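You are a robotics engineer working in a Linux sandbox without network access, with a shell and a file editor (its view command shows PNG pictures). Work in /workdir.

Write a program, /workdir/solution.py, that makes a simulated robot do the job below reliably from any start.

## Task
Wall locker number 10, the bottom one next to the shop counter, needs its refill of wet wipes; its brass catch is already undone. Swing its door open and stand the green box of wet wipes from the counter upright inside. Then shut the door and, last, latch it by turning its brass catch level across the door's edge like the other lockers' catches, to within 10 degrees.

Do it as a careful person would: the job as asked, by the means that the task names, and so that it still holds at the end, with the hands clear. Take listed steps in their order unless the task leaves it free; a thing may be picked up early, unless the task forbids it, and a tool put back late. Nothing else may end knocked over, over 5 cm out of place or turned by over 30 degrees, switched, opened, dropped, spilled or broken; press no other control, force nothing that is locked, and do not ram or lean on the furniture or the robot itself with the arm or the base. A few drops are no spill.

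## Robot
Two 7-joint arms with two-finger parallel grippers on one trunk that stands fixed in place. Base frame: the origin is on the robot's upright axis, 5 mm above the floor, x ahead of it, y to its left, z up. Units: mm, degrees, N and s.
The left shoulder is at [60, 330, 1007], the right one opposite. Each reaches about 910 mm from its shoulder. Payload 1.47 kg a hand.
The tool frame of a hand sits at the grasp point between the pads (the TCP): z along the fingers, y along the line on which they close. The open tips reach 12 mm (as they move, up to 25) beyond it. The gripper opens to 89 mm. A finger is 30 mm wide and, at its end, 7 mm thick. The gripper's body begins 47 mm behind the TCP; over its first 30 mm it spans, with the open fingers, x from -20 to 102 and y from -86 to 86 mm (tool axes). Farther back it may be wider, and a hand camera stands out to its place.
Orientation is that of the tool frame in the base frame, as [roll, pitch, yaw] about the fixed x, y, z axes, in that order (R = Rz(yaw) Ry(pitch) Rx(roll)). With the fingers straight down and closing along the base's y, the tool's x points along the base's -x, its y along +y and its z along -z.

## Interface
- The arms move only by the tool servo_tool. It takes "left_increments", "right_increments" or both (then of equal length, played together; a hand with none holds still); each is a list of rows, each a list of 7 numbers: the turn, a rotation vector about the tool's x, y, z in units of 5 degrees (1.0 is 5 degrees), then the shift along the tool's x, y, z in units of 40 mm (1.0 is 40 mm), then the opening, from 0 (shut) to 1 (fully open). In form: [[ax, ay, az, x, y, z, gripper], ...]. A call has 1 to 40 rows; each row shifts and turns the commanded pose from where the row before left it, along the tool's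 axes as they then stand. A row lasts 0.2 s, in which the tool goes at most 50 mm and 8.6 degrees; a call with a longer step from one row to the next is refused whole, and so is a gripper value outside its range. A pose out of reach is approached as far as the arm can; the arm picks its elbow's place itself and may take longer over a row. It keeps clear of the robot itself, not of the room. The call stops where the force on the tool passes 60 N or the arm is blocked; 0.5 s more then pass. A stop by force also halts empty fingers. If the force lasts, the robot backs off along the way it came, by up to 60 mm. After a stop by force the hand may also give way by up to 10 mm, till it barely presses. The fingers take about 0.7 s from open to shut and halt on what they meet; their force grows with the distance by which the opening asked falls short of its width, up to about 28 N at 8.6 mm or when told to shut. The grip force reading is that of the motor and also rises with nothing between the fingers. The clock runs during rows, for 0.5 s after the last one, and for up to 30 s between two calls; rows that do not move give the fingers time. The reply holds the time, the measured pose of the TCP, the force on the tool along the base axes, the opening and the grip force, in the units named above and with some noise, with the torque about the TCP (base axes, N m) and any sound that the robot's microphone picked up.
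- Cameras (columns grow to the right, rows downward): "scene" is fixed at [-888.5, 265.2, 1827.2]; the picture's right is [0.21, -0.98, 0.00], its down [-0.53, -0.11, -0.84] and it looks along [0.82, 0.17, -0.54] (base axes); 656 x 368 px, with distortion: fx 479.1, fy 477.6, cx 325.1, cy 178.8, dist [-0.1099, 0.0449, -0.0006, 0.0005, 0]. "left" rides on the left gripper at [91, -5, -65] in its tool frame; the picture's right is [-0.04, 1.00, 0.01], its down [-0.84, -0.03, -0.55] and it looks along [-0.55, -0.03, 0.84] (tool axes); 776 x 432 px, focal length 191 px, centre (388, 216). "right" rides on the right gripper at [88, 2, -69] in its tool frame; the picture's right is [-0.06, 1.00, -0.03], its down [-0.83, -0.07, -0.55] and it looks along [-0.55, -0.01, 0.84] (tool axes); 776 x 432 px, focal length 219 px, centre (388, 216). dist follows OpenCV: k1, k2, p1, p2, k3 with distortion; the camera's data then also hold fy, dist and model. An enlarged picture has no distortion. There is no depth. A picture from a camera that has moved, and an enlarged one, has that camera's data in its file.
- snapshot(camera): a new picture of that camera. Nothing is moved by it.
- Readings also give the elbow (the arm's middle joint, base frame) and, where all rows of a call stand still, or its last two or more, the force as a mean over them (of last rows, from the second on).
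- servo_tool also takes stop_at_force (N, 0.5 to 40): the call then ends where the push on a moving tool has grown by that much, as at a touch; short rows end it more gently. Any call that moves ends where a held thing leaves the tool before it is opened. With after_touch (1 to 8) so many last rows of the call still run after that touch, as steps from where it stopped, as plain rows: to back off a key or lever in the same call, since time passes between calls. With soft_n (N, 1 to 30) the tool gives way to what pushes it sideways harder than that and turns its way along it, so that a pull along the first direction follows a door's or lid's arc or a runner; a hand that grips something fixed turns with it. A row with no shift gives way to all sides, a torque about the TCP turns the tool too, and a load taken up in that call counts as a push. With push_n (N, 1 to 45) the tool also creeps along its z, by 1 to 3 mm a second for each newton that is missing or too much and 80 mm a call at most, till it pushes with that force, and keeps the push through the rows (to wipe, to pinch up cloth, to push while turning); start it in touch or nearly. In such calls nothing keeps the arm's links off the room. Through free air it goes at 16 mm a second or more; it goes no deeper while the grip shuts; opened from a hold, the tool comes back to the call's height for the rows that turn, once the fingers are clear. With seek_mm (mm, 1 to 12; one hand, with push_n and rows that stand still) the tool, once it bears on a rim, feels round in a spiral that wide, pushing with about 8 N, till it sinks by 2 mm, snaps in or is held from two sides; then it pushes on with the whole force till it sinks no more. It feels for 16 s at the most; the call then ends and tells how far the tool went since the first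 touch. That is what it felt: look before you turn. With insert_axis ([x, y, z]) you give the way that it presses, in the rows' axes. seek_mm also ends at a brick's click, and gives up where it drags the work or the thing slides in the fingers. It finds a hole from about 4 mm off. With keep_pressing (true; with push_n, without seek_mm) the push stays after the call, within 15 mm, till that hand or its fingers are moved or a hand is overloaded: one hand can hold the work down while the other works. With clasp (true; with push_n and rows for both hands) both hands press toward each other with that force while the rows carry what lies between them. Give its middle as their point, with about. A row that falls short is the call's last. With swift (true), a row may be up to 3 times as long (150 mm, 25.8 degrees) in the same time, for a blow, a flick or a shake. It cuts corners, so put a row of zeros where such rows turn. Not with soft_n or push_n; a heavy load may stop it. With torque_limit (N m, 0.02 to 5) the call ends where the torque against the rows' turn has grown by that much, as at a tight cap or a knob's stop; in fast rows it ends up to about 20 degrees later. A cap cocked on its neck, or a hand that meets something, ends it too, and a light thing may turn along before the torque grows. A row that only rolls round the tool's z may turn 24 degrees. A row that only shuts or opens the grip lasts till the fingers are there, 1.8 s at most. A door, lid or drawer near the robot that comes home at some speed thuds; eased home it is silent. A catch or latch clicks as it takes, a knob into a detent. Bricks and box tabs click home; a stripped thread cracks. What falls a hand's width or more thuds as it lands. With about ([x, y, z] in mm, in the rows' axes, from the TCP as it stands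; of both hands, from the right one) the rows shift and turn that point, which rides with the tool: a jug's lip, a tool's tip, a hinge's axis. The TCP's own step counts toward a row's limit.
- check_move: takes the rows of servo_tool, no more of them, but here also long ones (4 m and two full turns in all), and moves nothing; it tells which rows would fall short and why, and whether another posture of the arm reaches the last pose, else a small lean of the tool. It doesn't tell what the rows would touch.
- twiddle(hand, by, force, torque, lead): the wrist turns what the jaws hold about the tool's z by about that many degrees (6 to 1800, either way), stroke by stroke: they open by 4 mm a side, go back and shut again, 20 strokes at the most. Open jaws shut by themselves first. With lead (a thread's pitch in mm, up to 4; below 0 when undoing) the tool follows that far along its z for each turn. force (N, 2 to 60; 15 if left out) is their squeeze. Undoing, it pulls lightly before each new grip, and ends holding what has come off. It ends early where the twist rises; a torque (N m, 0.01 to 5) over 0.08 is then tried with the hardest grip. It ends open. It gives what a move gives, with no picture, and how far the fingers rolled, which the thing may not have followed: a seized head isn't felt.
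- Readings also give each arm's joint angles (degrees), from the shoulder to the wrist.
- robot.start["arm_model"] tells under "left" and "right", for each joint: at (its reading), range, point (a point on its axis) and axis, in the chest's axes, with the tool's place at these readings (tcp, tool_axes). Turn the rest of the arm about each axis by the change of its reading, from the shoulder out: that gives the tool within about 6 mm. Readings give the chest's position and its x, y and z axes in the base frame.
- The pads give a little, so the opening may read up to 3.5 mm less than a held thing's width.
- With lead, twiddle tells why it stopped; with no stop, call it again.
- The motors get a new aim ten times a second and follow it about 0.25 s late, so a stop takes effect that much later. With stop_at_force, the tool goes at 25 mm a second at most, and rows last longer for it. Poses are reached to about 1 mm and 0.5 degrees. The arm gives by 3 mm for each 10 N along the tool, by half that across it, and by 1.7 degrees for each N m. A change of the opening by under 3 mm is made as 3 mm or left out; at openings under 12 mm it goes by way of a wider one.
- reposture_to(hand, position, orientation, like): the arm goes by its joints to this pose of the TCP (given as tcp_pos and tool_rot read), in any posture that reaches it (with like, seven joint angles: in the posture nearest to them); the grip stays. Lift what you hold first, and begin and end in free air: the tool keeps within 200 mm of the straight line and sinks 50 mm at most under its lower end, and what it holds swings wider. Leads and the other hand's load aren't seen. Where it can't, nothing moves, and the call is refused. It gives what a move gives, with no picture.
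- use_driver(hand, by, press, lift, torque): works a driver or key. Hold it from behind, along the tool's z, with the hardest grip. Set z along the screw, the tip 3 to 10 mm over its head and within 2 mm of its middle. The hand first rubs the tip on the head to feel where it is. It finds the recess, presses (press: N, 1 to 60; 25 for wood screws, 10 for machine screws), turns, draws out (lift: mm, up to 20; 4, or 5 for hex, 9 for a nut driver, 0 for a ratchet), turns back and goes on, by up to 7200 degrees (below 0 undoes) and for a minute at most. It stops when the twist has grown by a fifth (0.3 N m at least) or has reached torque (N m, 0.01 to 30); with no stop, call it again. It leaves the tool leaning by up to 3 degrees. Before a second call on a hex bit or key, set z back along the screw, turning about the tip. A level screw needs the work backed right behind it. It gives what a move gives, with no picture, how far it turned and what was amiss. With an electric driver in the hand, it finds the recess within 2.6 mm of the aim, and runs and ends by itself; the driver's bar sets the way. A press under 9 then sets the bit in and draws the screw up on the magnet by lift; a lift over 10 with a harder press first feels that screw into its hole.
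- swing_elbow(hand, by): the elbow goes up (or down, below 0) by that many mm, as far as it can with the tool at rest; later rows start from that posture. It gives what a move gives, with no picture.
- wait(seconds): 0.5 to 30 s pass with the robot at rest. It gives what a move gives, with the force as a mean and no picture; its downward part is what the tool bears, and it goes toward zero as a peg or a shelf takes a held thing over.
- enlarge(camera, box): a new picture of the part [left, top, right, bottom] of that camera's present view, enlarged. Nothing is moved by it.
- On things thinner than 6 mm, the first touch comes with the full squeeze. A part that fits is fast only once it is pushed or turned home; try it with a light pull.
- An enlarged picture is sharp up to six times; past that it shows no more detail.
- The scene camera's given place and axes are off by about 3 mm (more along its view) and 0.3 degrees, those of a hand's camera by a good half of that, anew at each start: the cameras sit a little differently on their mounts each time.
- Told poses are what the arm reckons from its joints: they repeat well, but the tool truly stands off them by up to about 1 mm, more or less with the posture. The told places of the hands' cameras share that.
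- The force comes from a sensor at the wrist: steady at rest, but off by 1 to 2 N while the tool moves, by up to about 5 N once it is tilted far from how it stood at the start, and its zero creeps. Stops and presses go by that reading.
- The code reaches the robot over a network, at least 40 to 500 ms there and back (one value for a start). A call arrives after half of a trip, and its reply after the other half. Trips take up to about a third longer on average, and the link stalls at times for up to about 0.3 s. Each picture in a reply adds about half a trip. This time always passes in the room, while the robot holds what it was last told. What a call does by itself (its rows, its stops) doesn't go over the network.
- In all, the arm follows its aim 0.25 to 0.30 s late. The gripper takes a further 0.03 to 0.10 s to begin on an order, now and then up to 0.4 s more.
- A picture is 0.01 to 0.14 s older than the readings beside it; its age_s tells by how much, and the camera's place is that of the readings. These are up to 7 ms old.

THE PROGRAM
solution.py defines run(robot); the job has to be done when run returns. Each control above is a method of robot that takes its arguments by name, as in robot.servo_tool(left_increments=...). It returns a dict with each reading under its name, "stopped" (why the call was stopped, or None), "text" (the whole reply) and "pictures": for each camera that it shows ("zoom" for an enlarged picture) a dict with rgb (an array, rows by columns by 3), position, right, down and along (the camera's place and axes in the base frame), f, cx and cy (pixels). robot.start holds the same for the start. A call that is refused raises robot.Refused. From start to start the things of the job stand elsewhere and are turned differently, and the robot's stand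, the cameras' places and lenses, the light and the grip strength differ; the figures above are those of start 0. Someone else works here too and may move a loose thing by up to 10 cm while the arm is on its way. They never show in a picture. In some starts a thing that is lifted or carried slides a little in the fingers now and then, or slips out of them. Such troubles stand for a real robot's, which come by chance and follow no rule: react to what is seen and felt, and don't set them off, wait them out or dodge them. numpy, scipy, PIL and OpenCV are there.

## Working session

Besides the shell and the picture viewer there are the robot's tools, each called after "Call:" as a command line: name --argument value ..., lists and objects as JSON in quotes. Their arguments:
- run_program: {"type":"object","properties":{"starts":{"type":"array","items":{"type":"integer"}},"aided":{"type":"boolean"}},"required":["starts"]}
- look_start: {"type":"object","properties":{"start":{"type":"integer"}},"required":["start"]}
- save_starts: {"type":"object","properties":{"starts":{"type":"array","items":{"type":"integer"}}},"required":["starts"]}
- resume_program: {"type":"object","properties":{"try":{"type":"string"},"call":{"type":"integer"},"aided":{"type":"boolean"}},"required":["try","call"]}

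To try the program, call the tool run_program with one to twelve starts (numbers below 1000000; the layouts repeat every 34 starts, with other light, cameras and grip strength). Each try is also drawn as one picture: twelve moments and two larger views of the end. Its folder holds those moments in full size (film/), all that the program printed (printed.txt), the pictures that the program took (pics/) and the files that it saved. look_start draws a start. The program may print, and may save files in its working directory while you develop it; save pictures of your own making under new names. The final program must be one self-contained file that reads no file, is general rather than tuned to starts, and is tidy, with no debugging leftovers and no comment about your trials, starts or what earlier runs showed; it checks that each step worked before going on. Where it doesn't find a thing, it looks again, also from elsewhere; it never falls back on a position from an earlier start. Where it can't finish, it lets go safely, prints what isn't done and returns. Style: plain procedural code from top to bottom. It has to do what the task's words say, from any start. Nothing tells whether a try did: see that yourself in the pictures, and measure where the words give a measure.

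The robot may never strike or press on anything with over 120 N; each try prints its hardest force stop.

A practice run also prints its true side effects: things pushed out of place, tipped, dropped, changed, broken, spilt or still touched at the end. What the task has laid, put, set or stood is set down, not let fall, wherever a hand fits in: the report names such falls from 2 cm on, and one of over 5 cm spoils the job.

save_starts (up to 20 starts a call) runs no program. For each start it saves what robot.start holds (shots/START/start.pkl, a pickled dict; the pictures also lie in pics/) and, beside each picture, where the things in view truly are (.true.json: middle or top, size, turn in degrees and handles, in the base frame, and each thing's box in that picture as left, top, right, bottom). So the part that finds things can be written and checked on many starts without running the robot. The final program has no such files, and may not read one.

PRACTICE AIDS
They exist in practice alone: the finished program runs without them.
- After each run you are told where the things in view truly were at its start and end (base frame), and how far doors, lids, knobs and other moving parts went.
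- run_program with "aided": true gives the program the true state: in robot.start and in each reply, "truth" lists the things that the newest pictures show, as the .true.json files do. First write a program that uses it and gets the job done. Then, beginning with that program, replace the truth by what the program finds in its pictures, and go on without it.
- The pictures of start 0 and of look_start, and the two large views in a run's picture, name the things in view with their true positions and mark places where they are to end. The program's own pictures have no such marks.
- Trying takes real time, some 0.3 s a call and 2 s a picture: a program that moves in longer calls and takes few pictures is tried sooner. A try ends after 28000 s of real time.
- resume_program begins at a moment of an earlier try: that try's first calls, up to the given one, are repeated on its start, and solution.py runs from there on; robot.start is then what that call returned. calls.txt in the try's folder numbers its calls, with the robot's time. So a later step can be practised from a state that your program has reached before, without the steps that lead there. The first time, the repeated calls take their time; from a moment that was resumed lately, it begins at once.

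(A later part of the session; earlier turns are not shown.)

```bash
cd /workdir && wc -l src/*.py && cat src/h_door.py src/i_main.py
```

```text
  122 src/a_head.py
  326 src/b_kin.py
  177 src/c_move.py
  150 src/d_edges.py
   27 src/e_shapes.py
  193 src/f_look.py
  296 src/g_box.py
  104 src/h_door.py
   79 src/i_main.py
 1474 total
# ---------------------------------------------------------------- door and catch

KNOB_OPENING, CATCH_OPENING = 50.0, 30.0


def door_path(job, goal, roll, first_tilt, last_tilt):
    """Come to the knob, swing the door to the goal and draw back. The knob pivots in the pads."""
    swing = [door_pose(job, angle) @ shift(*KNOB) @ LEVEL_TOOL @ turn("z", roll) @ turn("y", tilt)
             @ shift(z=-16) for angle, tilt in np.linspace((job.door, first_tilt),
                                                           (goal, last_tilt), 9)]
    return [swing[0] @ shift(z=-60), swing[0] @ shift(z=-25), *swing,
            swing[-1] @ shift(z=-25), swing[-1] @ shift(z=-50)]


def door_stages(job, goal):
    angles = np.pad(np.linspace(job.door, goal, 9), 2, "edge")
    return [(obstacles(job, door=angle, box=not job.holder), hand_balls(KNOB_OPENING))
            for angle in angles]


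def plan_swing(job, goal):
    styles = list(itertools.product(range(0, 360, 30), *[(-25, 0, 25, 50)] * 2))
    options = [(door_path(job, goal, roll, first, last),
                0.4 * abs(last - first) + 0.1 * (abs(first) + abs(last)))
               for roll, first, last in styles]
    strokes = [s for hand in free_hands(job)
               for s in plan_strokes(job, hand, options, door_stages(job, goal))]
    for stroke in strokes:
        stroke.style = styles[stroke.option]
    return strokes


def swing_door(job, goal, strokes):
    stroke = line_up(job, strokes, "the door's knob", KNOB_OPENING)
    hand = stroke.hand
    sight_locker(job, hand)
    path = door_path(job, goal, *stroke.style)
    if (np.linalg.norm((path[2] - stroke.poses[2])[:3, 3]) > 25
            or not can_follow(job, hand, path, door_stages(job, goal))):
        return
    if not glide(job, hand, path[:3], stop_at_force=8) and 15 < set_grip(job, hand, 0) < 28:
        stopped = glide(job, hand, path[3:10], speed=50) or glide(job, hand, path[10:11], speed=20)
        if goal == 0 and not stopped:
            glide(job, hand, [shift(*6 * job.site[:3, 0]) @ path[10]], speed=5, stop_at_force=8)
        job.door = goal
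    set_grip(job, hand, KNOB_OPENING)
    glide(job, hand, [tool_of(job, hand) @ shift(z=-50)], speed=60)
    sight_locker(job, hand)


def catch_path(job, flip, tilt):
    """Come to the catch, turn it level and draw back.

    The jaws take its fin. A stiff catch they take by the bar, which gives more leverage.
    """
    grasp = LEVEL_TOOL @ turn("z", flip) @ turn("y", tilt)
    if job.stiff_catch:
        tips = moved(grasp, [(x, 0, tip_reach(0)) for x in (-15, 15)])
        foremost = tips[np.argmax(tips[:, 0])] - (0, 0, 32) if tilt else tips.mean(0) - (0, 0, 22)
        grasp = shift(-1) @ shift(*-foremost) @ grasp
    else:
        grasp = shift(-16) @ grasp @ shift(z=-19)
    twist = [job.site @ shift(*CATCH) @ turn("x", angle - 90) @ grasp
             for angle in np.linspace(job.catch, -1, 7)]
    return [twist[0] @ shift(z=-55), *twist, twist[-1] @ shift(z=-55)]


def reach_catch(job, hand, path):
    """Bring the open jaws round the catch. Returns the rest of the path, or None if that fails."""
    if not job.stiff_catch:
        return None if glide(job, hand, path[:2], stop_at_force=8) else path[2:-1]
    inward = job.site[:3, 0]
    if (glide(job, hand, [path[0], shift(*-5 * inward) @ path[1]], stop_at_force=8)
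            or not glide(job, hand, [shift(*6 * inward) @ path[1]], speed=4, stop_at_force=3)):
        return None
    depth = (tool_of(job, hand) - path[1])[:3, 3] @ inward - 1
    glide(job, hand, [shift(*depth * inward) @ path[1]], speed=10)
    return [shift(*depth * inward) @ pose for pose in path[2:-1]]


def turn_catch(job):
    styles = list(itertools.product((0, 180), (-20, -10, 0, 10, 20, 40)))
    options = [(catch_path(job, flip, tilt), abs(tilt) * (2 if job.stiff_catch else 0.5))
               for flip, tilt in styles]
    stages = [(obstacles(job, catch=False), hand_balls(CATCH_OPENING))] * 9
    strokes = [s for hand in HANDS for s in plan_strokes(job, hand, options, stages, tries=80)]
    stroke = line_up(job, strokes, "the catch", CATCH_OPENING)
    hand = stroke.hand
    sight_locker(job, hand)
    path = catch_path(job, *styles[stroke.option])
    if job.door > DOOR_SHUT or not can_follow(job, hand, path, stages):
        return
    twist = reach_catch(job, hand, path)
    if twist:
        thickness = set_grip(job, hand, 0)
        for pose in twist if 3 < thickness < 18 else ():
            if glide(job, hand, [pose], speed=50) or opening_of(job, hand) > thickness + 3.5:
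                job.stiff_catch = True
                break
    set_grip(job, hand, CATCH_OPENING)
    glide(job, hand, [tool_of(job, hand) @ shift(z=-55)], speed=60)
    sight_locker(job, hand)


# ---------------------------------------------------------------- the job

def open_door(job):
    strokes = plan_swing(job, DOOR_OPEN)
    if strokes:
        swing_door(job, DOOR_OPEN, strokes)
    else:
        hand_over(job)


def shut_door(job):
    swing_door(job, 0, plan_swing(job, 0))


def next_step(job):
    """The step that the state of the job calls for, or None.

    The box is picked up first, as the open door would hang in the way to the counter.
    """
    if not job.stowed:
        if not job.holder:
            return pick_up_box
        return open_door if job.door < DOOR_OPEN - 6 else stow_box
    if job.door > DOOR_SHUT:
        return shut_door
    return turn_catch if abs(job.catch) > CATCH_LEVEL else None


def do_job(job):
    find_lockers(job)
    job.parking = {hand: plan_parking(job, hand) for hand in HANDS}
    survey_locker(job)
    taken = []
    while step := next_step(job):
        job.repeats = taken.count(step)
        if job.repeats == MOST_ATTEMPTS:
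            raise Stuck(f"gave up on the step {step.__name__}")
        taken.append(step)
        try:
            step(job)
            if not next_step(job):
                survey_locker(job)
        except Trouble as trouble:
            print(f"Trying again: {trouble}")


def put_box_back(job):
    """Stand a box that could not be stowed on the counter again."""
    for _ in range(4):
        with contextlib.suppress(Trouble):
            if job.holder:
                options = counter_options(job, np.linalg.inv(job.box))
                strokes = plan_placing(job, job.holder, options)
                if strokes:
                    set_box_down(job, strokes)
                else:
                    hand_over(job)


def run(robot):
    job = SimpleNamespace(
        robot=robot, readings=dict(robot.start), random=np.random.default_rng(0), repeats=0,
        arms={hand: build_arm(robot.start, hand) for hand in HANDS}, parking={},
        grip={hand: FULL_OPENING for hand in HANDS},
        mounts={hand: SimpleNamespace(x=0, y=0, z=0, share=0.5) for hand in HANDS},
        site=None, doubt=15, door=0.0, catch=90.0, stiff_catch=False,
        box=None, box_size=np.array(USUAL_BOX), holder=None, stowed=False,
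        hold_force=LIGHT_GRIP, bearable=np.inf, sound_width=None)
    try:
        do_job(job)
    except (Stuck, Trouble, robot.Refused) as trouble:
        print(f"Stopping: {trouble}")
        put_box_back(job)
    undone = [text for text, is_so in (
        ("the wipes are not in the locker", not job.stowed),
        ("the wipes are still in the hand", job.holder),
        ("the door is not shut", job.door > DOOR_SHUT),
        ("the catch is not latched", abs(job.catch) > CATCH_LEVEL)) if is_so]
    print("Not done: " + ", ".join(undone) if undone else "Done: locker 10 is filled and latched")
```

```bash
cd /workdir && cat src/a_head.py src/b_kin.py src/c_move.py
```

```text
"""Put the box of wet wipes into wall locker 10, shut its door and latch it.

Lengths are in mm, angles in degrees, and poses are 4 x 4 matrices.
The locker frame has its origin at the foot of door 10's hinge, with x into
the wall, y toward the counter and z up. job.site is its pose in the base frame.
"""
import contextlib
import itertools
from types import SimpleNamespace

import cv2
import numpy as np
from scipy.spatial import cKDTree
from scipy.spatial.transform import Rotation

HANDS = ("left", "right")
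MOST_ATTEMPTS = 8  # at any one step
FULL_OPENING = 89.0
SLACK_GRIP, LIGHT_GRIP, FIRM_GRIP = 7.0, 9.5, 21.0  # in N
USUAL_BOX, BOX_STIFFNESS = (120.0, 70.0, 120.0), 10.0  # in mm, and N for each mm
LINK_MARGINS = np.array([0, 10, 20, 20, 15, 10, 0])

# The shape of the lockers, in the locker frame.
DOOR_LEAF = ((0.5, -264.2, -3.4), (12.0, -0.6, 225.4))
COLUMN_PITCH, ROW_PITCH = 290.0, 240.0
KNOB = (-20.6, -228.2, 50.0)
CATCH = (-0.7, -277.2, 130.0)
LOCKER_FLOOR = 0.0
COUNTER_TOP = -156.0
DOOR_SHUT, DOOR_OPEN, CATCH_LEVEL = 1.2, 84.0, 6.0

# Blocks that the arms keep out of, as (low corner, high corner).
ROOM_BLOCKS = [
    ((0, -850, 222), (300, 22, 1200)),          # lockers above number 10
    ((0, -850, -14), (300, -262, 222)),         # lockers beside it
    ((0, -4, -14), (300, 22, 222)),             # its outer wall
    ((10, -262, -14), (300, -4, 0)),            # its floor
    ((-30, -288, 275), (0, -214, 1200)),        # knobs and catches above it
    ((-30, -580, 35), (0, -504, 1200)),         # those of the middle column
    ((-30, -870, 35), (0, -794, 1200)),         # those of the far column
    ((270, -2000, -1100), (400, 2000, 1200)),   # wall
    ((-2000, -1400, -1100), (300, -965, 1200)),  # shop shelves
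    ((-2000, 120, -1100), (300, 900, -156)),    # counter
    ((-222, 297, -156), (200, 800, -52)),       # till
    ((-115, 275, -110), (70, 300, -68)),        # its drawer's handle
    ((-215, 325, -156), (200, 800, -18)),       # its front keys
    ((-215, 380, -156), (200, 800, 30)),        # its keyboard
    ((-215, 560, -156), (200, 800, 220)),       # its display
    ((-560, 135, -156), (-215, 440, -105)),     # card reader
    ((-2000, 135, -156), (-560, 900, -75)),     # tins and scales
    ((-2000, 400, -156), (-215, 900, -20)),     # things at the counter's back
    ((-1000, 330, -156), (-620, 900, 300)),     # press
]
OVER_COUNTER = ((-480, 115, -156), (200, 400, -20))  # where a loose box may turn up
BODY_BLOCKS = [
    ((-140, -470, 680), (180, 470, 742)),       # plate, in the base frame
    ((-140, -38, 740), (-62, 38, 1500)),        # mast
    ((-160, -100, 1470), (10, 100, 1620)),      # head
]


class Trouble(Exception):
    """A step did not work, but may do so at another attempt."""


class Slipped(Trouble):
    """The box has left the hand."""


class Stuck(Exception):
    """The job can't be finished."""


# ---------------------------------------------------------------- geometry

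def shift(x=0.0, y=0.0, z=0.0):
    pose = np.eye(4)
    pose[:3, 3] = x, y, z
    return pose


def turn(axis, degrees):
    i, j = {"x": (1, 2), "y": (2, 0), "z": (0, 1)}[axis]
    cos, sin = np.cos(np.radians(degrees)), np.sin(np.radians(degrees))
    pose = np.eye(4)
    pose[i, i], pose[i, j], pose[j, i], pose[j, j] = cos, -sin, sin, cos
    return pose


def moved(pose, points):
    return np.asarray(points, float) @ pose[:3, :3].T + pose[:3, 3]


def unit(vectors):
    return vectors / (np.linalg.norm(vectors, axis=-1, keepdims=True) + 1e-12)


def step_between(a, b):
    """The shift and the rotation vector from pose a to pose b, in a's axes."""
    step = np.linalg.inv(a) @ b
    return step[:3, 3], np.degrees(Rotation.from_matrix(step[:3, :3]).as_rotvec())


def blend(a, b, count):
    """Evenly spaced poses after a, up to and including b."""
    way, rotation = step_between(a, b)
    poses = []
    for share in np.arange(1, count + 1) / count:
        step = shift(*way * share)
        step[:3, :3] = Rotation.from_rotvec(np.radians(rotation) * share).as_matrix()
        poses.append(a @ step)
    return poses


def corners(low, high):
    return np.array(list(itertools.product(*zip(low, high))), float)


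# The tool with its fingers along x and its camera on top.
LEVEL_TOOL = turn("y", 90) @ turn("z", 180)


# ---------------------------------------------------------------- arm model

def build_arm(start, hand):
    """Joint screws and a cover of balls (link, centre, radius) for one arm."""
    model = start["arm_model"][hand]
    chest = shift(*start["chest position"])
    chest[:3, :3] = np.array(start["chest axes"]).T
    points = moved(chest, model["point"])
    axes = unit(np.array(model["axis"]) @ chest[:3, :3].T)
    tool = shift(*model["tcp"])
    tool[:3, :3] = Rotation.from_matrix(np.array(model["tool_axes"]).T).as_matrix()
    tool = chest @ tool
    screws = np.zeros((7, 4, 4))
    screws[:, :3, :3] = np.cross(np.eye(3), axes[:, None])
    screws[:, :3, 3] = np.cross(points, axes)

    _, out2, upper, in4, fore, in6, along = axes * (1 if hand == "right" else -1)
    shoulder, elbow, wrist, flange = points[[1, 3, 5, 6]]
    root, knee = wrist - 342 * fore, flange - 97 * along
    balls = [
        (0, shoulder - (0, 0, 200), 58), (0, shoulder - (0, 0, 100), 56), (0, shoulder, 56),
        (1, shoulder + 50 * out2, 56), (1, shoulder + 90 * upper + 45 * out2, 56),
        (1, shoulder + 165 * upper + 15 * out2, 58), (2, shoulder + 240 * upper, 54),
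        (2, elbow + 12 * in4, 56), (3, elbow - 50 * in4, 56),
        (3, (elbow + root) / 2 + 65 * fore - 50 * in4, 56),
        (3, root + 135 * fore - 25 * in4, 66), (4, root + 200 * fore, 50),
        (4, root + 270 * fore - 35 * in6, 50), (4, wrist - 50 * in6, 50), (5, wrist, 54),
        (5, (wrist + knee) / 2, 54), (5, knee, 56), (5, knee + 50 * along, 48),
    ]
    link, centre, radius = (np.array(column) for column in zip(*balls))
    return SimpleNamespace(at=np.array(model["at"]), limits=np.array(model["range"]).T,
                           points=points, axes=axes, screws=screws, tool=tool,
                           link=link, centre=centre, radius=radius)


def link_motions(arm, joints):
    """For each row of joint angles, how each link has moved since the start."""
    angle = np.radians(joints - arm.at)[..., None, None]
    motions = (np.eye(4) + np.sin(angle) * arm.screws
               + (1 - np.cos(angle)) * (arm.screws @ arm.screws))
    for i in range(1, 7):
        motions[:, i] = motions[:, i - 1] @ motions[:, i]
    return motions


def tool_at(arm, joints):
    return link_motions(arm, joints[None])[0, 6] @ arm.tool


def reach(arm, joints, targets, rounds):
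    """Take each posture toward its target with the least joint motion, as the servo does."""
    joints = joints.copy()
    busy = np.arange(len(joints))
    for _ in range(rounds):
        motions = link_motions(arm, joints[busy])
        tools = motions[:, 6] @ arm.tool
        twist = targets[busy, :3, :3] @ tools[:, :3, :3].transpose(0, 2, 1)
        sines = (twist - twist.transpose(0, 2, 1))[:, [2, 0, 1], [1, 2, 0]] / 2
        angle = np.arctan2(np.linalg.norm(sines, axis=1), (np.trace(twist, 0, 1, 2) - 1) / 2)
        error = np.c_[(targets[busy, :3, 3] - tools[:, :3, 3]) / 300, unit(sines) * angle[:, None]]
        off = np.linalg.norm(error, axis=1) > 0.002
        busy, motions, tools, error = busy[off], motions[off], tools[off], error[off]
        if not len(busy):
            break
        axes = np.einsum("njab,jb->nja", motions[..., :3, :3], arm.axes)
        points = np.einsum("njab,jb->nja", motions[..., :3, :3], arm.points) + motions[..., :3, 3]
        rates = np.concatenate([np.cross(axes, tools[:, None, :3, 3] - points) / 300, axes], 2)
        gram = rates.transpose(0, 2, 1) @ rates + 0.001 * np.eye(6)
        step = np.degrees(rates @ np.linalg.solve(gram, error[..., None]))[..., 0]
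        step /= np.maximum(1, np.abs(step).max(1, keepdims=True) / 25)
        joints[busy] = (joints[busy] + step + 180) % 360 - 180
    arrived = np.ones(len(joints), bool)
    arrived[busy] = False
    return joints, arrived


def joint_room(arm, joints):
    """Degrees left to the nearest joint limit or to a fully stretched elbow."""
    to_limit = np.minimum(joints - arm.limits[0], arm.limits[1] - joints).min(-1)
    return np.minimum(to_limit, joints[..., 3] - 27)


def elbow_is_up(joints):
    """Whether a posture is of the kind that reposture_to finds reliably."""
    _, lean, swivel, _, _, wrist, _ = np.moveaxis(joints, -1, 0)
    return (lean > -38) & ((lean < 42) | (abs(swivel) < np.where(wrist > 10, 110, 60)))


def tip_reach(opening):
    """How far the finger tips stand beyond the TCP."""
    return 25 - 13 * (opening / FULL_OPENING) ** 2.5


def hand_balls(opening):
    """A cover of the gripper and its camera: x, y, z and radius in the tool frame."""
    tip, half = tip_reach(opening), opening / 2
    balls = [(-37, 0, -91, 25), (-37, 0, -110, 25), (93, 0, -80, 29), (62, 0, -106, 19),
             (0, 0, -150, 53), (0, 42, -165, 22)]
    for side in (1, -1):
        balls += [(7, side * (half + 3), tip - 8, 7), (-7, side * (half + 3), tip - 8, 7),
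                  (0, side * (half + 5), tip - 32, 16), (0, side * (half + 16), tip - 56, 18),
                  (0, side * (52 + 0.4 * half), -70, 19), (0, side * 25, -76, 34),
                  (0, side * 18, -110, 42)]
    return np.array(balls, float)


LOADED_HAND = np.r_[hand_balls(FULL_OPENING), [(0, 0, 45, 90)]]


def arm_balls(arm, joints, on_tool):
    """Centres, radii and link numbers of the balls round the arm and what it carries."""
    motions = link_motions(arm, joints)
    link = np.r_[arm.link, np.full(len(on_tool), 6)]
    rest = np.r_[arm.centre, moved(arm.tool, on_tool[:, :3])]
    centres = np.empty((len(joints), len(link), 3), np.float32)
    for i in range(7):
        centres[:, link == i] = (rest[link == i] @ motions[:, i, :3, :3].transpose(0, 2, 1)
                                 + motions[:, i, None, :3, 3])
    return centres, np.r_[arm.radius, on_tool[:, 3]].astype(np.float32), link


# ---------------------------------------------------------------- keeping clear

def joints_of(job, hand):
    return np.array(job.readings[hand + "_joint angles"], float)


def tool_of(job, hand):
    pose = shift(*job.readings[hand + "_tcp_pos"])
    pose[:3, :3] = Rotation.from_euler("xyz", job.readings[hand + "_tool_rot"], True).as_matrix()
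    return pose


def other(hand):
    return "left" if hand == "right" else "right"


def free_hands(job):
    return [hand for hand in HANDS if hand != job.holder]


def door_pose(job, angle):
    return job.site @ turn("z", -angle)


def box_pose(job):
    """job.box is given in the base frame, or in the tool frame of the hand that holds it."""
    return tool_of(job, job.holder) @ job.box if job.holder else job.box


def box_balls(job, pose):
    quarter = job.box_size * (0.25, 0, 0.25)
    centres = moved(pose, np.unique(corners(-quarter, quarter), axis=0))
    return np.c_[centres, np.full(4, np.linalg.norm(job.box_size / 2 - quarter))]


def obstacles(job, door=None, box=True, catch=True):
    """The blocks to keep out of, each as (pose, low corner, high corner)."""
    leaf = door_pose(job, job.door if door is None else door)
    blocks = [(job.site, np.subtract(low, job.doubt), np.add(high, job.doubt))
              for low, high in ROOM_BLOCKS]
    blocks += [(np.eye(4), *block) for block in BODY_BLOCKS]
    blocks.append((leaf, *DOOR_LEAF))
    blocks.append((leaf @ shift(*KNOB), (-6, -9, -9), (20, 9, 9)))
    if catch:
        blocks.append((job.site @ shift(*CATCH), (-28, -8, -15), (0, 8, 38)))
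    if box and job.box is not None:
        blocks.append((box_pose(job), -job.box_size / 2, job.box_size / 2))
    return blocks


def ball_gaps(centres_a, radii_a, centres_b, radii_b):
    squares = ((centres_a ** 2).sum(-1)[..., None] + (centres_b ** 2).sum(-1)[..., None, :]
               - 2 * centres_a @ np.swapaxes(centres_b, -1, -2))
    return (np.sqrt(np.maximum(squares, 0)) - radii_a[:, None] - radii_b).min((1, 2))


def block_distance(points, blocks):
    """How far each point is from the nearest block."""
    flat = points.reshape(-1, 3).T.astype(np.float32)
    nearest = np.full(flat.shape[1], np.inf, np.float32)
    for pose, low, high in blocks:
        middle = moved(pose, np.add(low, high) / 2).astype(np.float32)
        half = (np.subtract(high, low) / 2).astype(np.float32)
        local = pose[:3, :3].T.astype(np.float32) @ (flat - middle[:, None])
        nearest = np.minimum(nearest, (np.maximum(np.abs(local) - half[:, None], 0) ** 2).sum(0))
    return np.sqrt(nearest).reshape(points.shape[:-1])


def clearance(job, hand, joints, blocks, on_tool, other_joints):
    """For each posture, the gap to spare to the room, the other arm and the arm itself."""
    centres, radii, link = arm_balls(job.arms[hand], joints, on_tool)
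    free = link > 0
    margins = radii + LINK_MARGINS[link]
    gaps = [(block_distance(centres[:, free], blocks) - margins[free]).min(1)]
    for outer, inner in ((link >= 3, link == 0), (link >= 5, link <= 2), (link == 6, link <= 4)):
        gaps.append(ball_gaps(centres[:, outer], radii[outer], centres[:, inner], radii[inner]))
    others, other_radii, other_link = arm_balls(job.arms[other(hand)], other_joints[None],
                                                hand_balls(FULL_OPENING))
    other_margins = other_radii + LINK_MARGINS[other_link]
    gaps.append(ball_gaps(centres[:, free], margins[free], others, other_margins))
    return np.min(gaps, 0)


def plan_parking(job, hand):
    """A folded posture that keeps an idle arm away from the work and the furniture."""
    start = job.arms[hand].at
    postures = np.array([(swing, lean, 0, bend, 0, 180 - lean - bend, start[6])
                         for swing in range(-70, 21, 10)
                         for lean, bend in ((-10, 65), (-20, 70), (-30, 85))], float)
    gaps = clearance(job, hand, postures, obstacles(job, door=60), LOADED_HAND,
                     joints_of(job, other(hand)))
    centres, radii, link = arm_balls(job.arms[hand], postures, LOADED_HAND)
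    work = np.r_[moved(job.site, [(-200, -200, 150), (-250, 100, 150)]),
                 [job.arms[other(hand)].points[1] + (100, 0, 250)]]
    away = np.linalg.norm(centres[:, link > 1, None] - work, axis=-1).min(1)
    score = (10 * np.minimum(gaps, 40) + np.minimum(away, 600).mean(1)
             - 0.3 * np.abs(postures - start).max(1))
    return postures[np.argmax(score)]


def plan_strokes(job, hand, options, stages, tries=14, other_joints=None, slack=0):
    """The ways in which a hand can follow one of several tool paths, the best first.

    An option is (poses, cost); a stage, one per pose, is (blocks, balls on the tool).
    The other arm counts as parked unless its joints are given.
    """
    arm, now = job.arms[hand], joints_of(job, hand)
    if other_joints is None:
        other_joints = job.parking[other(hand)]
    paths = np.array([poses for poses, _ in options]).reshape(-1, len(stages), 4, 4)
    knees = paths[..., :3, 3] - 247 * paths[..., :3, 2]
    within = np.flatnonzero(np.linalg.norm(knees - arm.points[1], axis=-1).max(1) < 725)
    for k, (blocks, on_tool) in enumerate(stages):
        tools = paths[within, k]
        centres = on_tool[:, :3] @ tools[:, :3, :3].transpose(0, 2, 1) + tools[:, None, :3, 3]
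        within = within[(block_distance(centres, blocks) > on_tool[:, 3] - slack).all(1)]
    if not len(within):
        return []
    which = np.repeat(within, tries)
    seeds = job.random.uniform((-70, -25, -80, 50, -170, -70, -170),
                               (70, 55, 80, 140, 170, 140, 170), (len(which), 7))
    ahead, aside, _ = (knees[which, 0] - arm.points[1]).T
    seeds[:, 0] += arm.axes[0, 2] * np.degrees(np.arctan2(aside, ahead))
    seeds[::tries] = now
    joints, good = reach(arm, seeds, paths[which, 0], 40)
    track = joints[:, None]
    for k in range(1, paths.shape[1] + 1):
        good &= joint_room(arm, joints) > 8 - slack
        which, track = which[good], track[good]
        if not len(which):
            return []
        if k < paths.shape[1]:
            joints, good = reach(arm, track[:, -1], paths[which, k], 10)
            good &= np.abs(joints - track[:, -1]).max(1) < 28
            track = np.concatenate([track, joints[:, None]], 1)
    gaps = np.zeros((len(which), 0))
    for k, (blocks, on_tool) in enumerate(stages):
        gap = clearance(job, hand, track[:, k], blocks, on_tool, other_joints) + slack
        which, track, gaps = which[gap > 0], track[gap > 0], np.c_[gaps, gap][gap > 0]
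        if not len(which):
            return []
    costs = (np.array([cost for _, cost in options])[which]
             + 1.0 * (25 - np.minimum(gaps, 25)).mean(1)
             + 1.0 * (10 - np.minimum(gaps.min(1), 10))
             + 1.0 * (28 - np.minimum(joint_room(arm, track).min(1), 28))
             + 0.5 * np.abs(np.diff(track, axis=1)).max((1, 2), initial=0)
             + 12 * (~elbow_is_up(track[:, [0, -1]])).sum(1)
             + 0.03 * np.linalg.norm(track[:, 0] - now, axis=1))
    return [SimpleNamespace(hand=hand, option=which[i], poses=paths[which[i]], track=track[i],
                            stages=stages, cost=costs[i]) for i in np.argsort(costs)]


def plan_travel(job, hand, goal, blocks, on_tool):
    """Postures that lead to the goal along clear straight lines of the joints, or None."""
    arm, others = job.arms[hand], joints_of(job, other(hand))
    ends = np.array([joints_of(job, hand), goal])
    end_gaps = clearance(job, hand, ends, blocks, on_tool, others)
    weights = np.array([1, 1.2, 0.8, 0.8, 0.4, 0.5, 0.2])

    def roomy(postures):
        from_ends = np.abs(postures[:, None] - ends).max(-1)
        wanted = np.minimum((end_gaps - 3 + 0.3 * from_ends).min(1), 15)
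        return clearance(job, hand, postures, blocks, on_tool, others) >= wanted

    def clear_lines(froms, tos):
        froms, tos = np.broadcast_arrays(np.atleast_2d(froms), np.atleast_2d(tos))
        clear = np.ones(len(froms), bool)
        for count in (2, 4, 8, 16, 32, 64, 128):
            open_ = np.flatnonzero(clear & (np.abs(tos - froms).max(1) > count * 1.2))
            if len(open_):
                share = np.arange(1, count, 2)[:, None, None] / count
                between = froms[open_] + share * (tos - froms)[open_]
                clear[open_] = roomy(between.reshape(-1, 7)).reshape(len(share), -1).all(0)
        return clear

    def length(route):
        return np.linalg.norm(np.diff(route, axis=0) * weights, axis=1).sum()

    def shortened(route):
        if len(route) < 3:
            return route
        skipped = np.flatnonzero(clear_lines(route[0], route[1:])).max(initial=0)
        return [route[0]] + shortened(route[1 + skipped:])

    if clear_lines(*ends)[0]:
        return [goal]
    trees = [[ends[0]]], [[goal]]
    for _ in range(12):
        tips = [np.array([branch[-1] for branch in tree]) for tree in trees]
        vias = np.concatenate([np.linspace(*ends, 200)] + [job.random.choice(t, 150) for t in tips])
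        vias += job.random.normal(0, job.random.uniform(5, 40, (len(vias), 1)), vias.shape)
        vias = vias[(joint_room(arm, vias) > 8) & elbow_is_up(vias) & roomy(vias)]
        grown = []
        for tree, tip in zip(trees, tips):
            parents = np.argmin(np.linalg.norm((vias[:, None] - tip) * weights, axis=-1)
                                + [0.3 * length(branch) for branch in tree], axis=1)
            grown.append({i: tree[parents[i]] + [vias[i]]
                          for i in np.flatnonzero(clear_lines(tip[parents], vias))})
            tree += grown[-1].values()
        routes = [grown[0][i] + grown[1][i][-2::-1] for i in grown[0] if i in grown[1]]
        if routes:
            return shortened(min(routes, key=length))[1:]
    return None


# ---------------------------------------------------------------- moving

def note(job, reply):
    job.readings.update(reply)
    return reply


def force_on(job, hand):
    return np.array(job.readings[hand + "_wrist_force"], float)


def opening_of(job, hand):
    return float(np.clip(job.readings[hand + "_gripper_width"], 0, FULL_OPENING))


def servo(job, hand, rows, **limits):
    rows = [[*map(float, row), job.grip[hand] / FULL_OPENING] for row in rows]
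    return note(job, job.robot.servo_tool(**{hand + "_increments": rows}, **limits))


def set_grip(job, hand, opening):
    job.grip[hand] = float(opening)
    servo(job, hand, np.zeros((2, 6)))
    return opening_of(job, hand)


def glide(job, hand, poses, speed=100.0, **limits):
    """Move the tool through the poses at about that many mm/s. Returns why it stopped, if so."""
    here, rows = tool_of(job, hand), []
    for pose in poses:
        way, rotation = step_between(here, pose)
        count = max(np.linalg.norm(way) / (0.2 * speed),
                    np.linalg.norm(rotation) / min(0.08 * speed, 8))
        for there in blend(here, pose, int(count) + 1):
            way, rotation = step_between(here, there)
            rows.append([*rotation / 5, *way / 40])
            here = there
    for first in range(0, len(rows), 40):
        stopped = servo(job, hand, rows[first:first + 40], **limits)["stopped"]
        if stopped:
            return stopped
    return None


def hop(job, hand, posture):
    """Go to a posture near the present one. Returns why it stopped, if so."""
    arm = job.arms[hand]
    if elbow_is_up(posture):
        tool = tool_at(arm, posture)
        angles = Rotation.from_matrix(tool[:3, :3]).as_euler("xyz", True)
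        try:
            return note(job, job.robot.reposture_to(
                hand=hand, position=tool[:3, 3].tolist(), orientation=angles.tolist(),
                like=posture.tolist()))["stopped"]
        except job.robot.Refused:
            pass
    between = np.linspace(joints_of(job, hand), posture, 6)[1:]
    return glide(job, hand, [tool_at(arm, joints) for joints in between], speed=150)


def posture_gap(arm, first, second):
    """How far apart the links stand in two postures."""
    centres = arm_balls(arm, np.array([first, second]), hand_balls(FULL_OPENING))[0]
    return np.linalg.norm(centres[0] - centres[1], axis=1).max()


def follow_route(job, hand, route):
    """Go from posture to posture in short hops, for as long as the arm keeps to the route."""
    for goal in route:
        start = joints_of(job, hand)
        for posture in np.linspace(start, goal, int(np.abs(goal - start).max() / 35) + 2)[1:]:
            stopped = hop(job, hand, posture)
            check_hold(job)
            if stopped or posture_gap(job.arms[hand], joints_of(job, hand), posture) > 40:
                return


def lasting_grip(job, hand):
    """The grip force, as far as the opening asked keeps it up."""
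    return min(job.readings[hand + "_grip_force"], 4.5 * (opening_of(job, hand) - job.grip[hand]))


def watch_for_dent(job, opening, force):
    """Lower the force that the box is trusted to bear, once it begins to give."""
    width = opening + force / BOX_STIFFNESS
    job.sound_width = job.sound_width or min(width, job.box_size[1] - 0.5)
    if width < job.sound_width - 1.3:
        job.bearable, job.sound_width = max(0.8 * force, SLACK_GRIP), width


def squeeze(job, hand):
    """Close the jaws on the box step by step, since a full grip could crush it.

    They stop at job.hold_force, or sooner if the box begins to give. False if they find nothing.
    """
    thickness = job.box_size[1]
    for _ in range(40):
        opening, force = opening_of(job, hand), lasting_grip(job, hand)
        if opening < thickness - 9:
            break
        square = opening < thickness + 1.5
        if force > SLACK_GRIP and square:
            watch_for_dent(job, opening, force)
        at_full_squeeze = force > SLACK_GRIP and job.grip[hand] < opening - 9
        if force > min(job.hold_force, job.bearable) or at_full_squeeze:
            job.box_size[1] = opening + 0.7 if square else thickness
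            return True
        aim = min(opening - 3.1, job.grip[hand] - np.clip((job.hold_force - force) / 5, 0.5, 1.5))
        if force < 1 and aim < thickness + 0.5:  # jaws that barely touch may snap in hard
            aim = min(aim, thickness - 3.5)
        set_grip(job, hand, aim)
    return False


def check_hold(job):
    """Tighten a grip that has gone slack. Raises Slipped if the box has left the hand."""
    if (job.holder and lasting_grip(job, job.holder) < 0.7 * min(job.hold_force, job.bearable)
            and not squeeze(job, job.holder)):
        job.box = job.holder = None
        raise Slipped("the box slipped out of the hand")


def travel(job, hand, goal):
    """Bring an arm to a posture round everything known to be in the way."""
    on_tool, blocks = hand_balls(opening_of(job, hand)), obstacles(job, box=job.holder != hand)
    if job.holder == hand:
        on_tool = np.r_[on_tool, box_balls(job, job.box)]
    elif not job.holder:
        blocks.append((job.site, *OVER_COUNTER))
    for _ in range(8):
        route = plan_travel(job, hand, goal, blocks, on_tool)
        if route is None:
            return False
        follow_route(job, hand, route)
        way, rotation = step_between(tool_of(job, hand), tool_at(job.arms[hand], goal))
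        if np.linalg.norm(way) < 10 and np.linalg.norm(rotation) < 4:
            return True
    return False


def park(job, hand):
    parked = posture_gap(job.arms[hand], joints_of(job, hand), job.parking[hand]) <= 40
    return parked or travel(job, hand, job.parking[hand])


def best_first(job, strokes):
    """The strokes by their cost. A step that has to be repeated gives others a chance."""
    return sorted(strokes, key=lambda stroke: stroke.cost + job.random.normal(0, 3 * job.repeats))


def go_to_start(job, stroke):
    """Bring a hand to where its stroke begins. The other arm is parked if it is in the way."""
    hand, idle = stroke.hand, other(stroke.hand)
    swept, radii, _ = arm_balls(job.arms[hand], stroke.track, LOADED_HAND)
    resting, _, _ = arm_balls(job.arms[idle], joints_of(job, idle)[None], LOADED_HAND)
    if ball_gaps(swept, radii, resting, radii).min() > 60 and travel(job, hand, stroke.track[0]):
        return True
    return ((park(job, idle) or park(job, hand) and park(job, idle))
            and travel(job, hand, stroke.track[0]))


def line_up(job, strokes, purpose, opening=None):
    """Go to the start of the best stroke that can be reached and followed."""
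    for stroke in best_first(job, strokes)[:12]:
        if opening is not None and job.grip[stroke.hand] != opening:
            set_grip(job, stroke.hand, opening)
        if go_to_start(job, stroke) and can_follow(job, stroke.hand, stroke.poses, stroke.stages):
            return stroke
    raise Trouble(f"found no clear way to {purpose}")


def can_follow(job, hand, poses, stages):
    """Whether the hand can go through these poses from its present posture."""
    return bool(plan_strokes(job, hand, [(poses, 0)], stages, tries=1, slack=6,
                             other_joints=joints_of(job, other(hand))))
```

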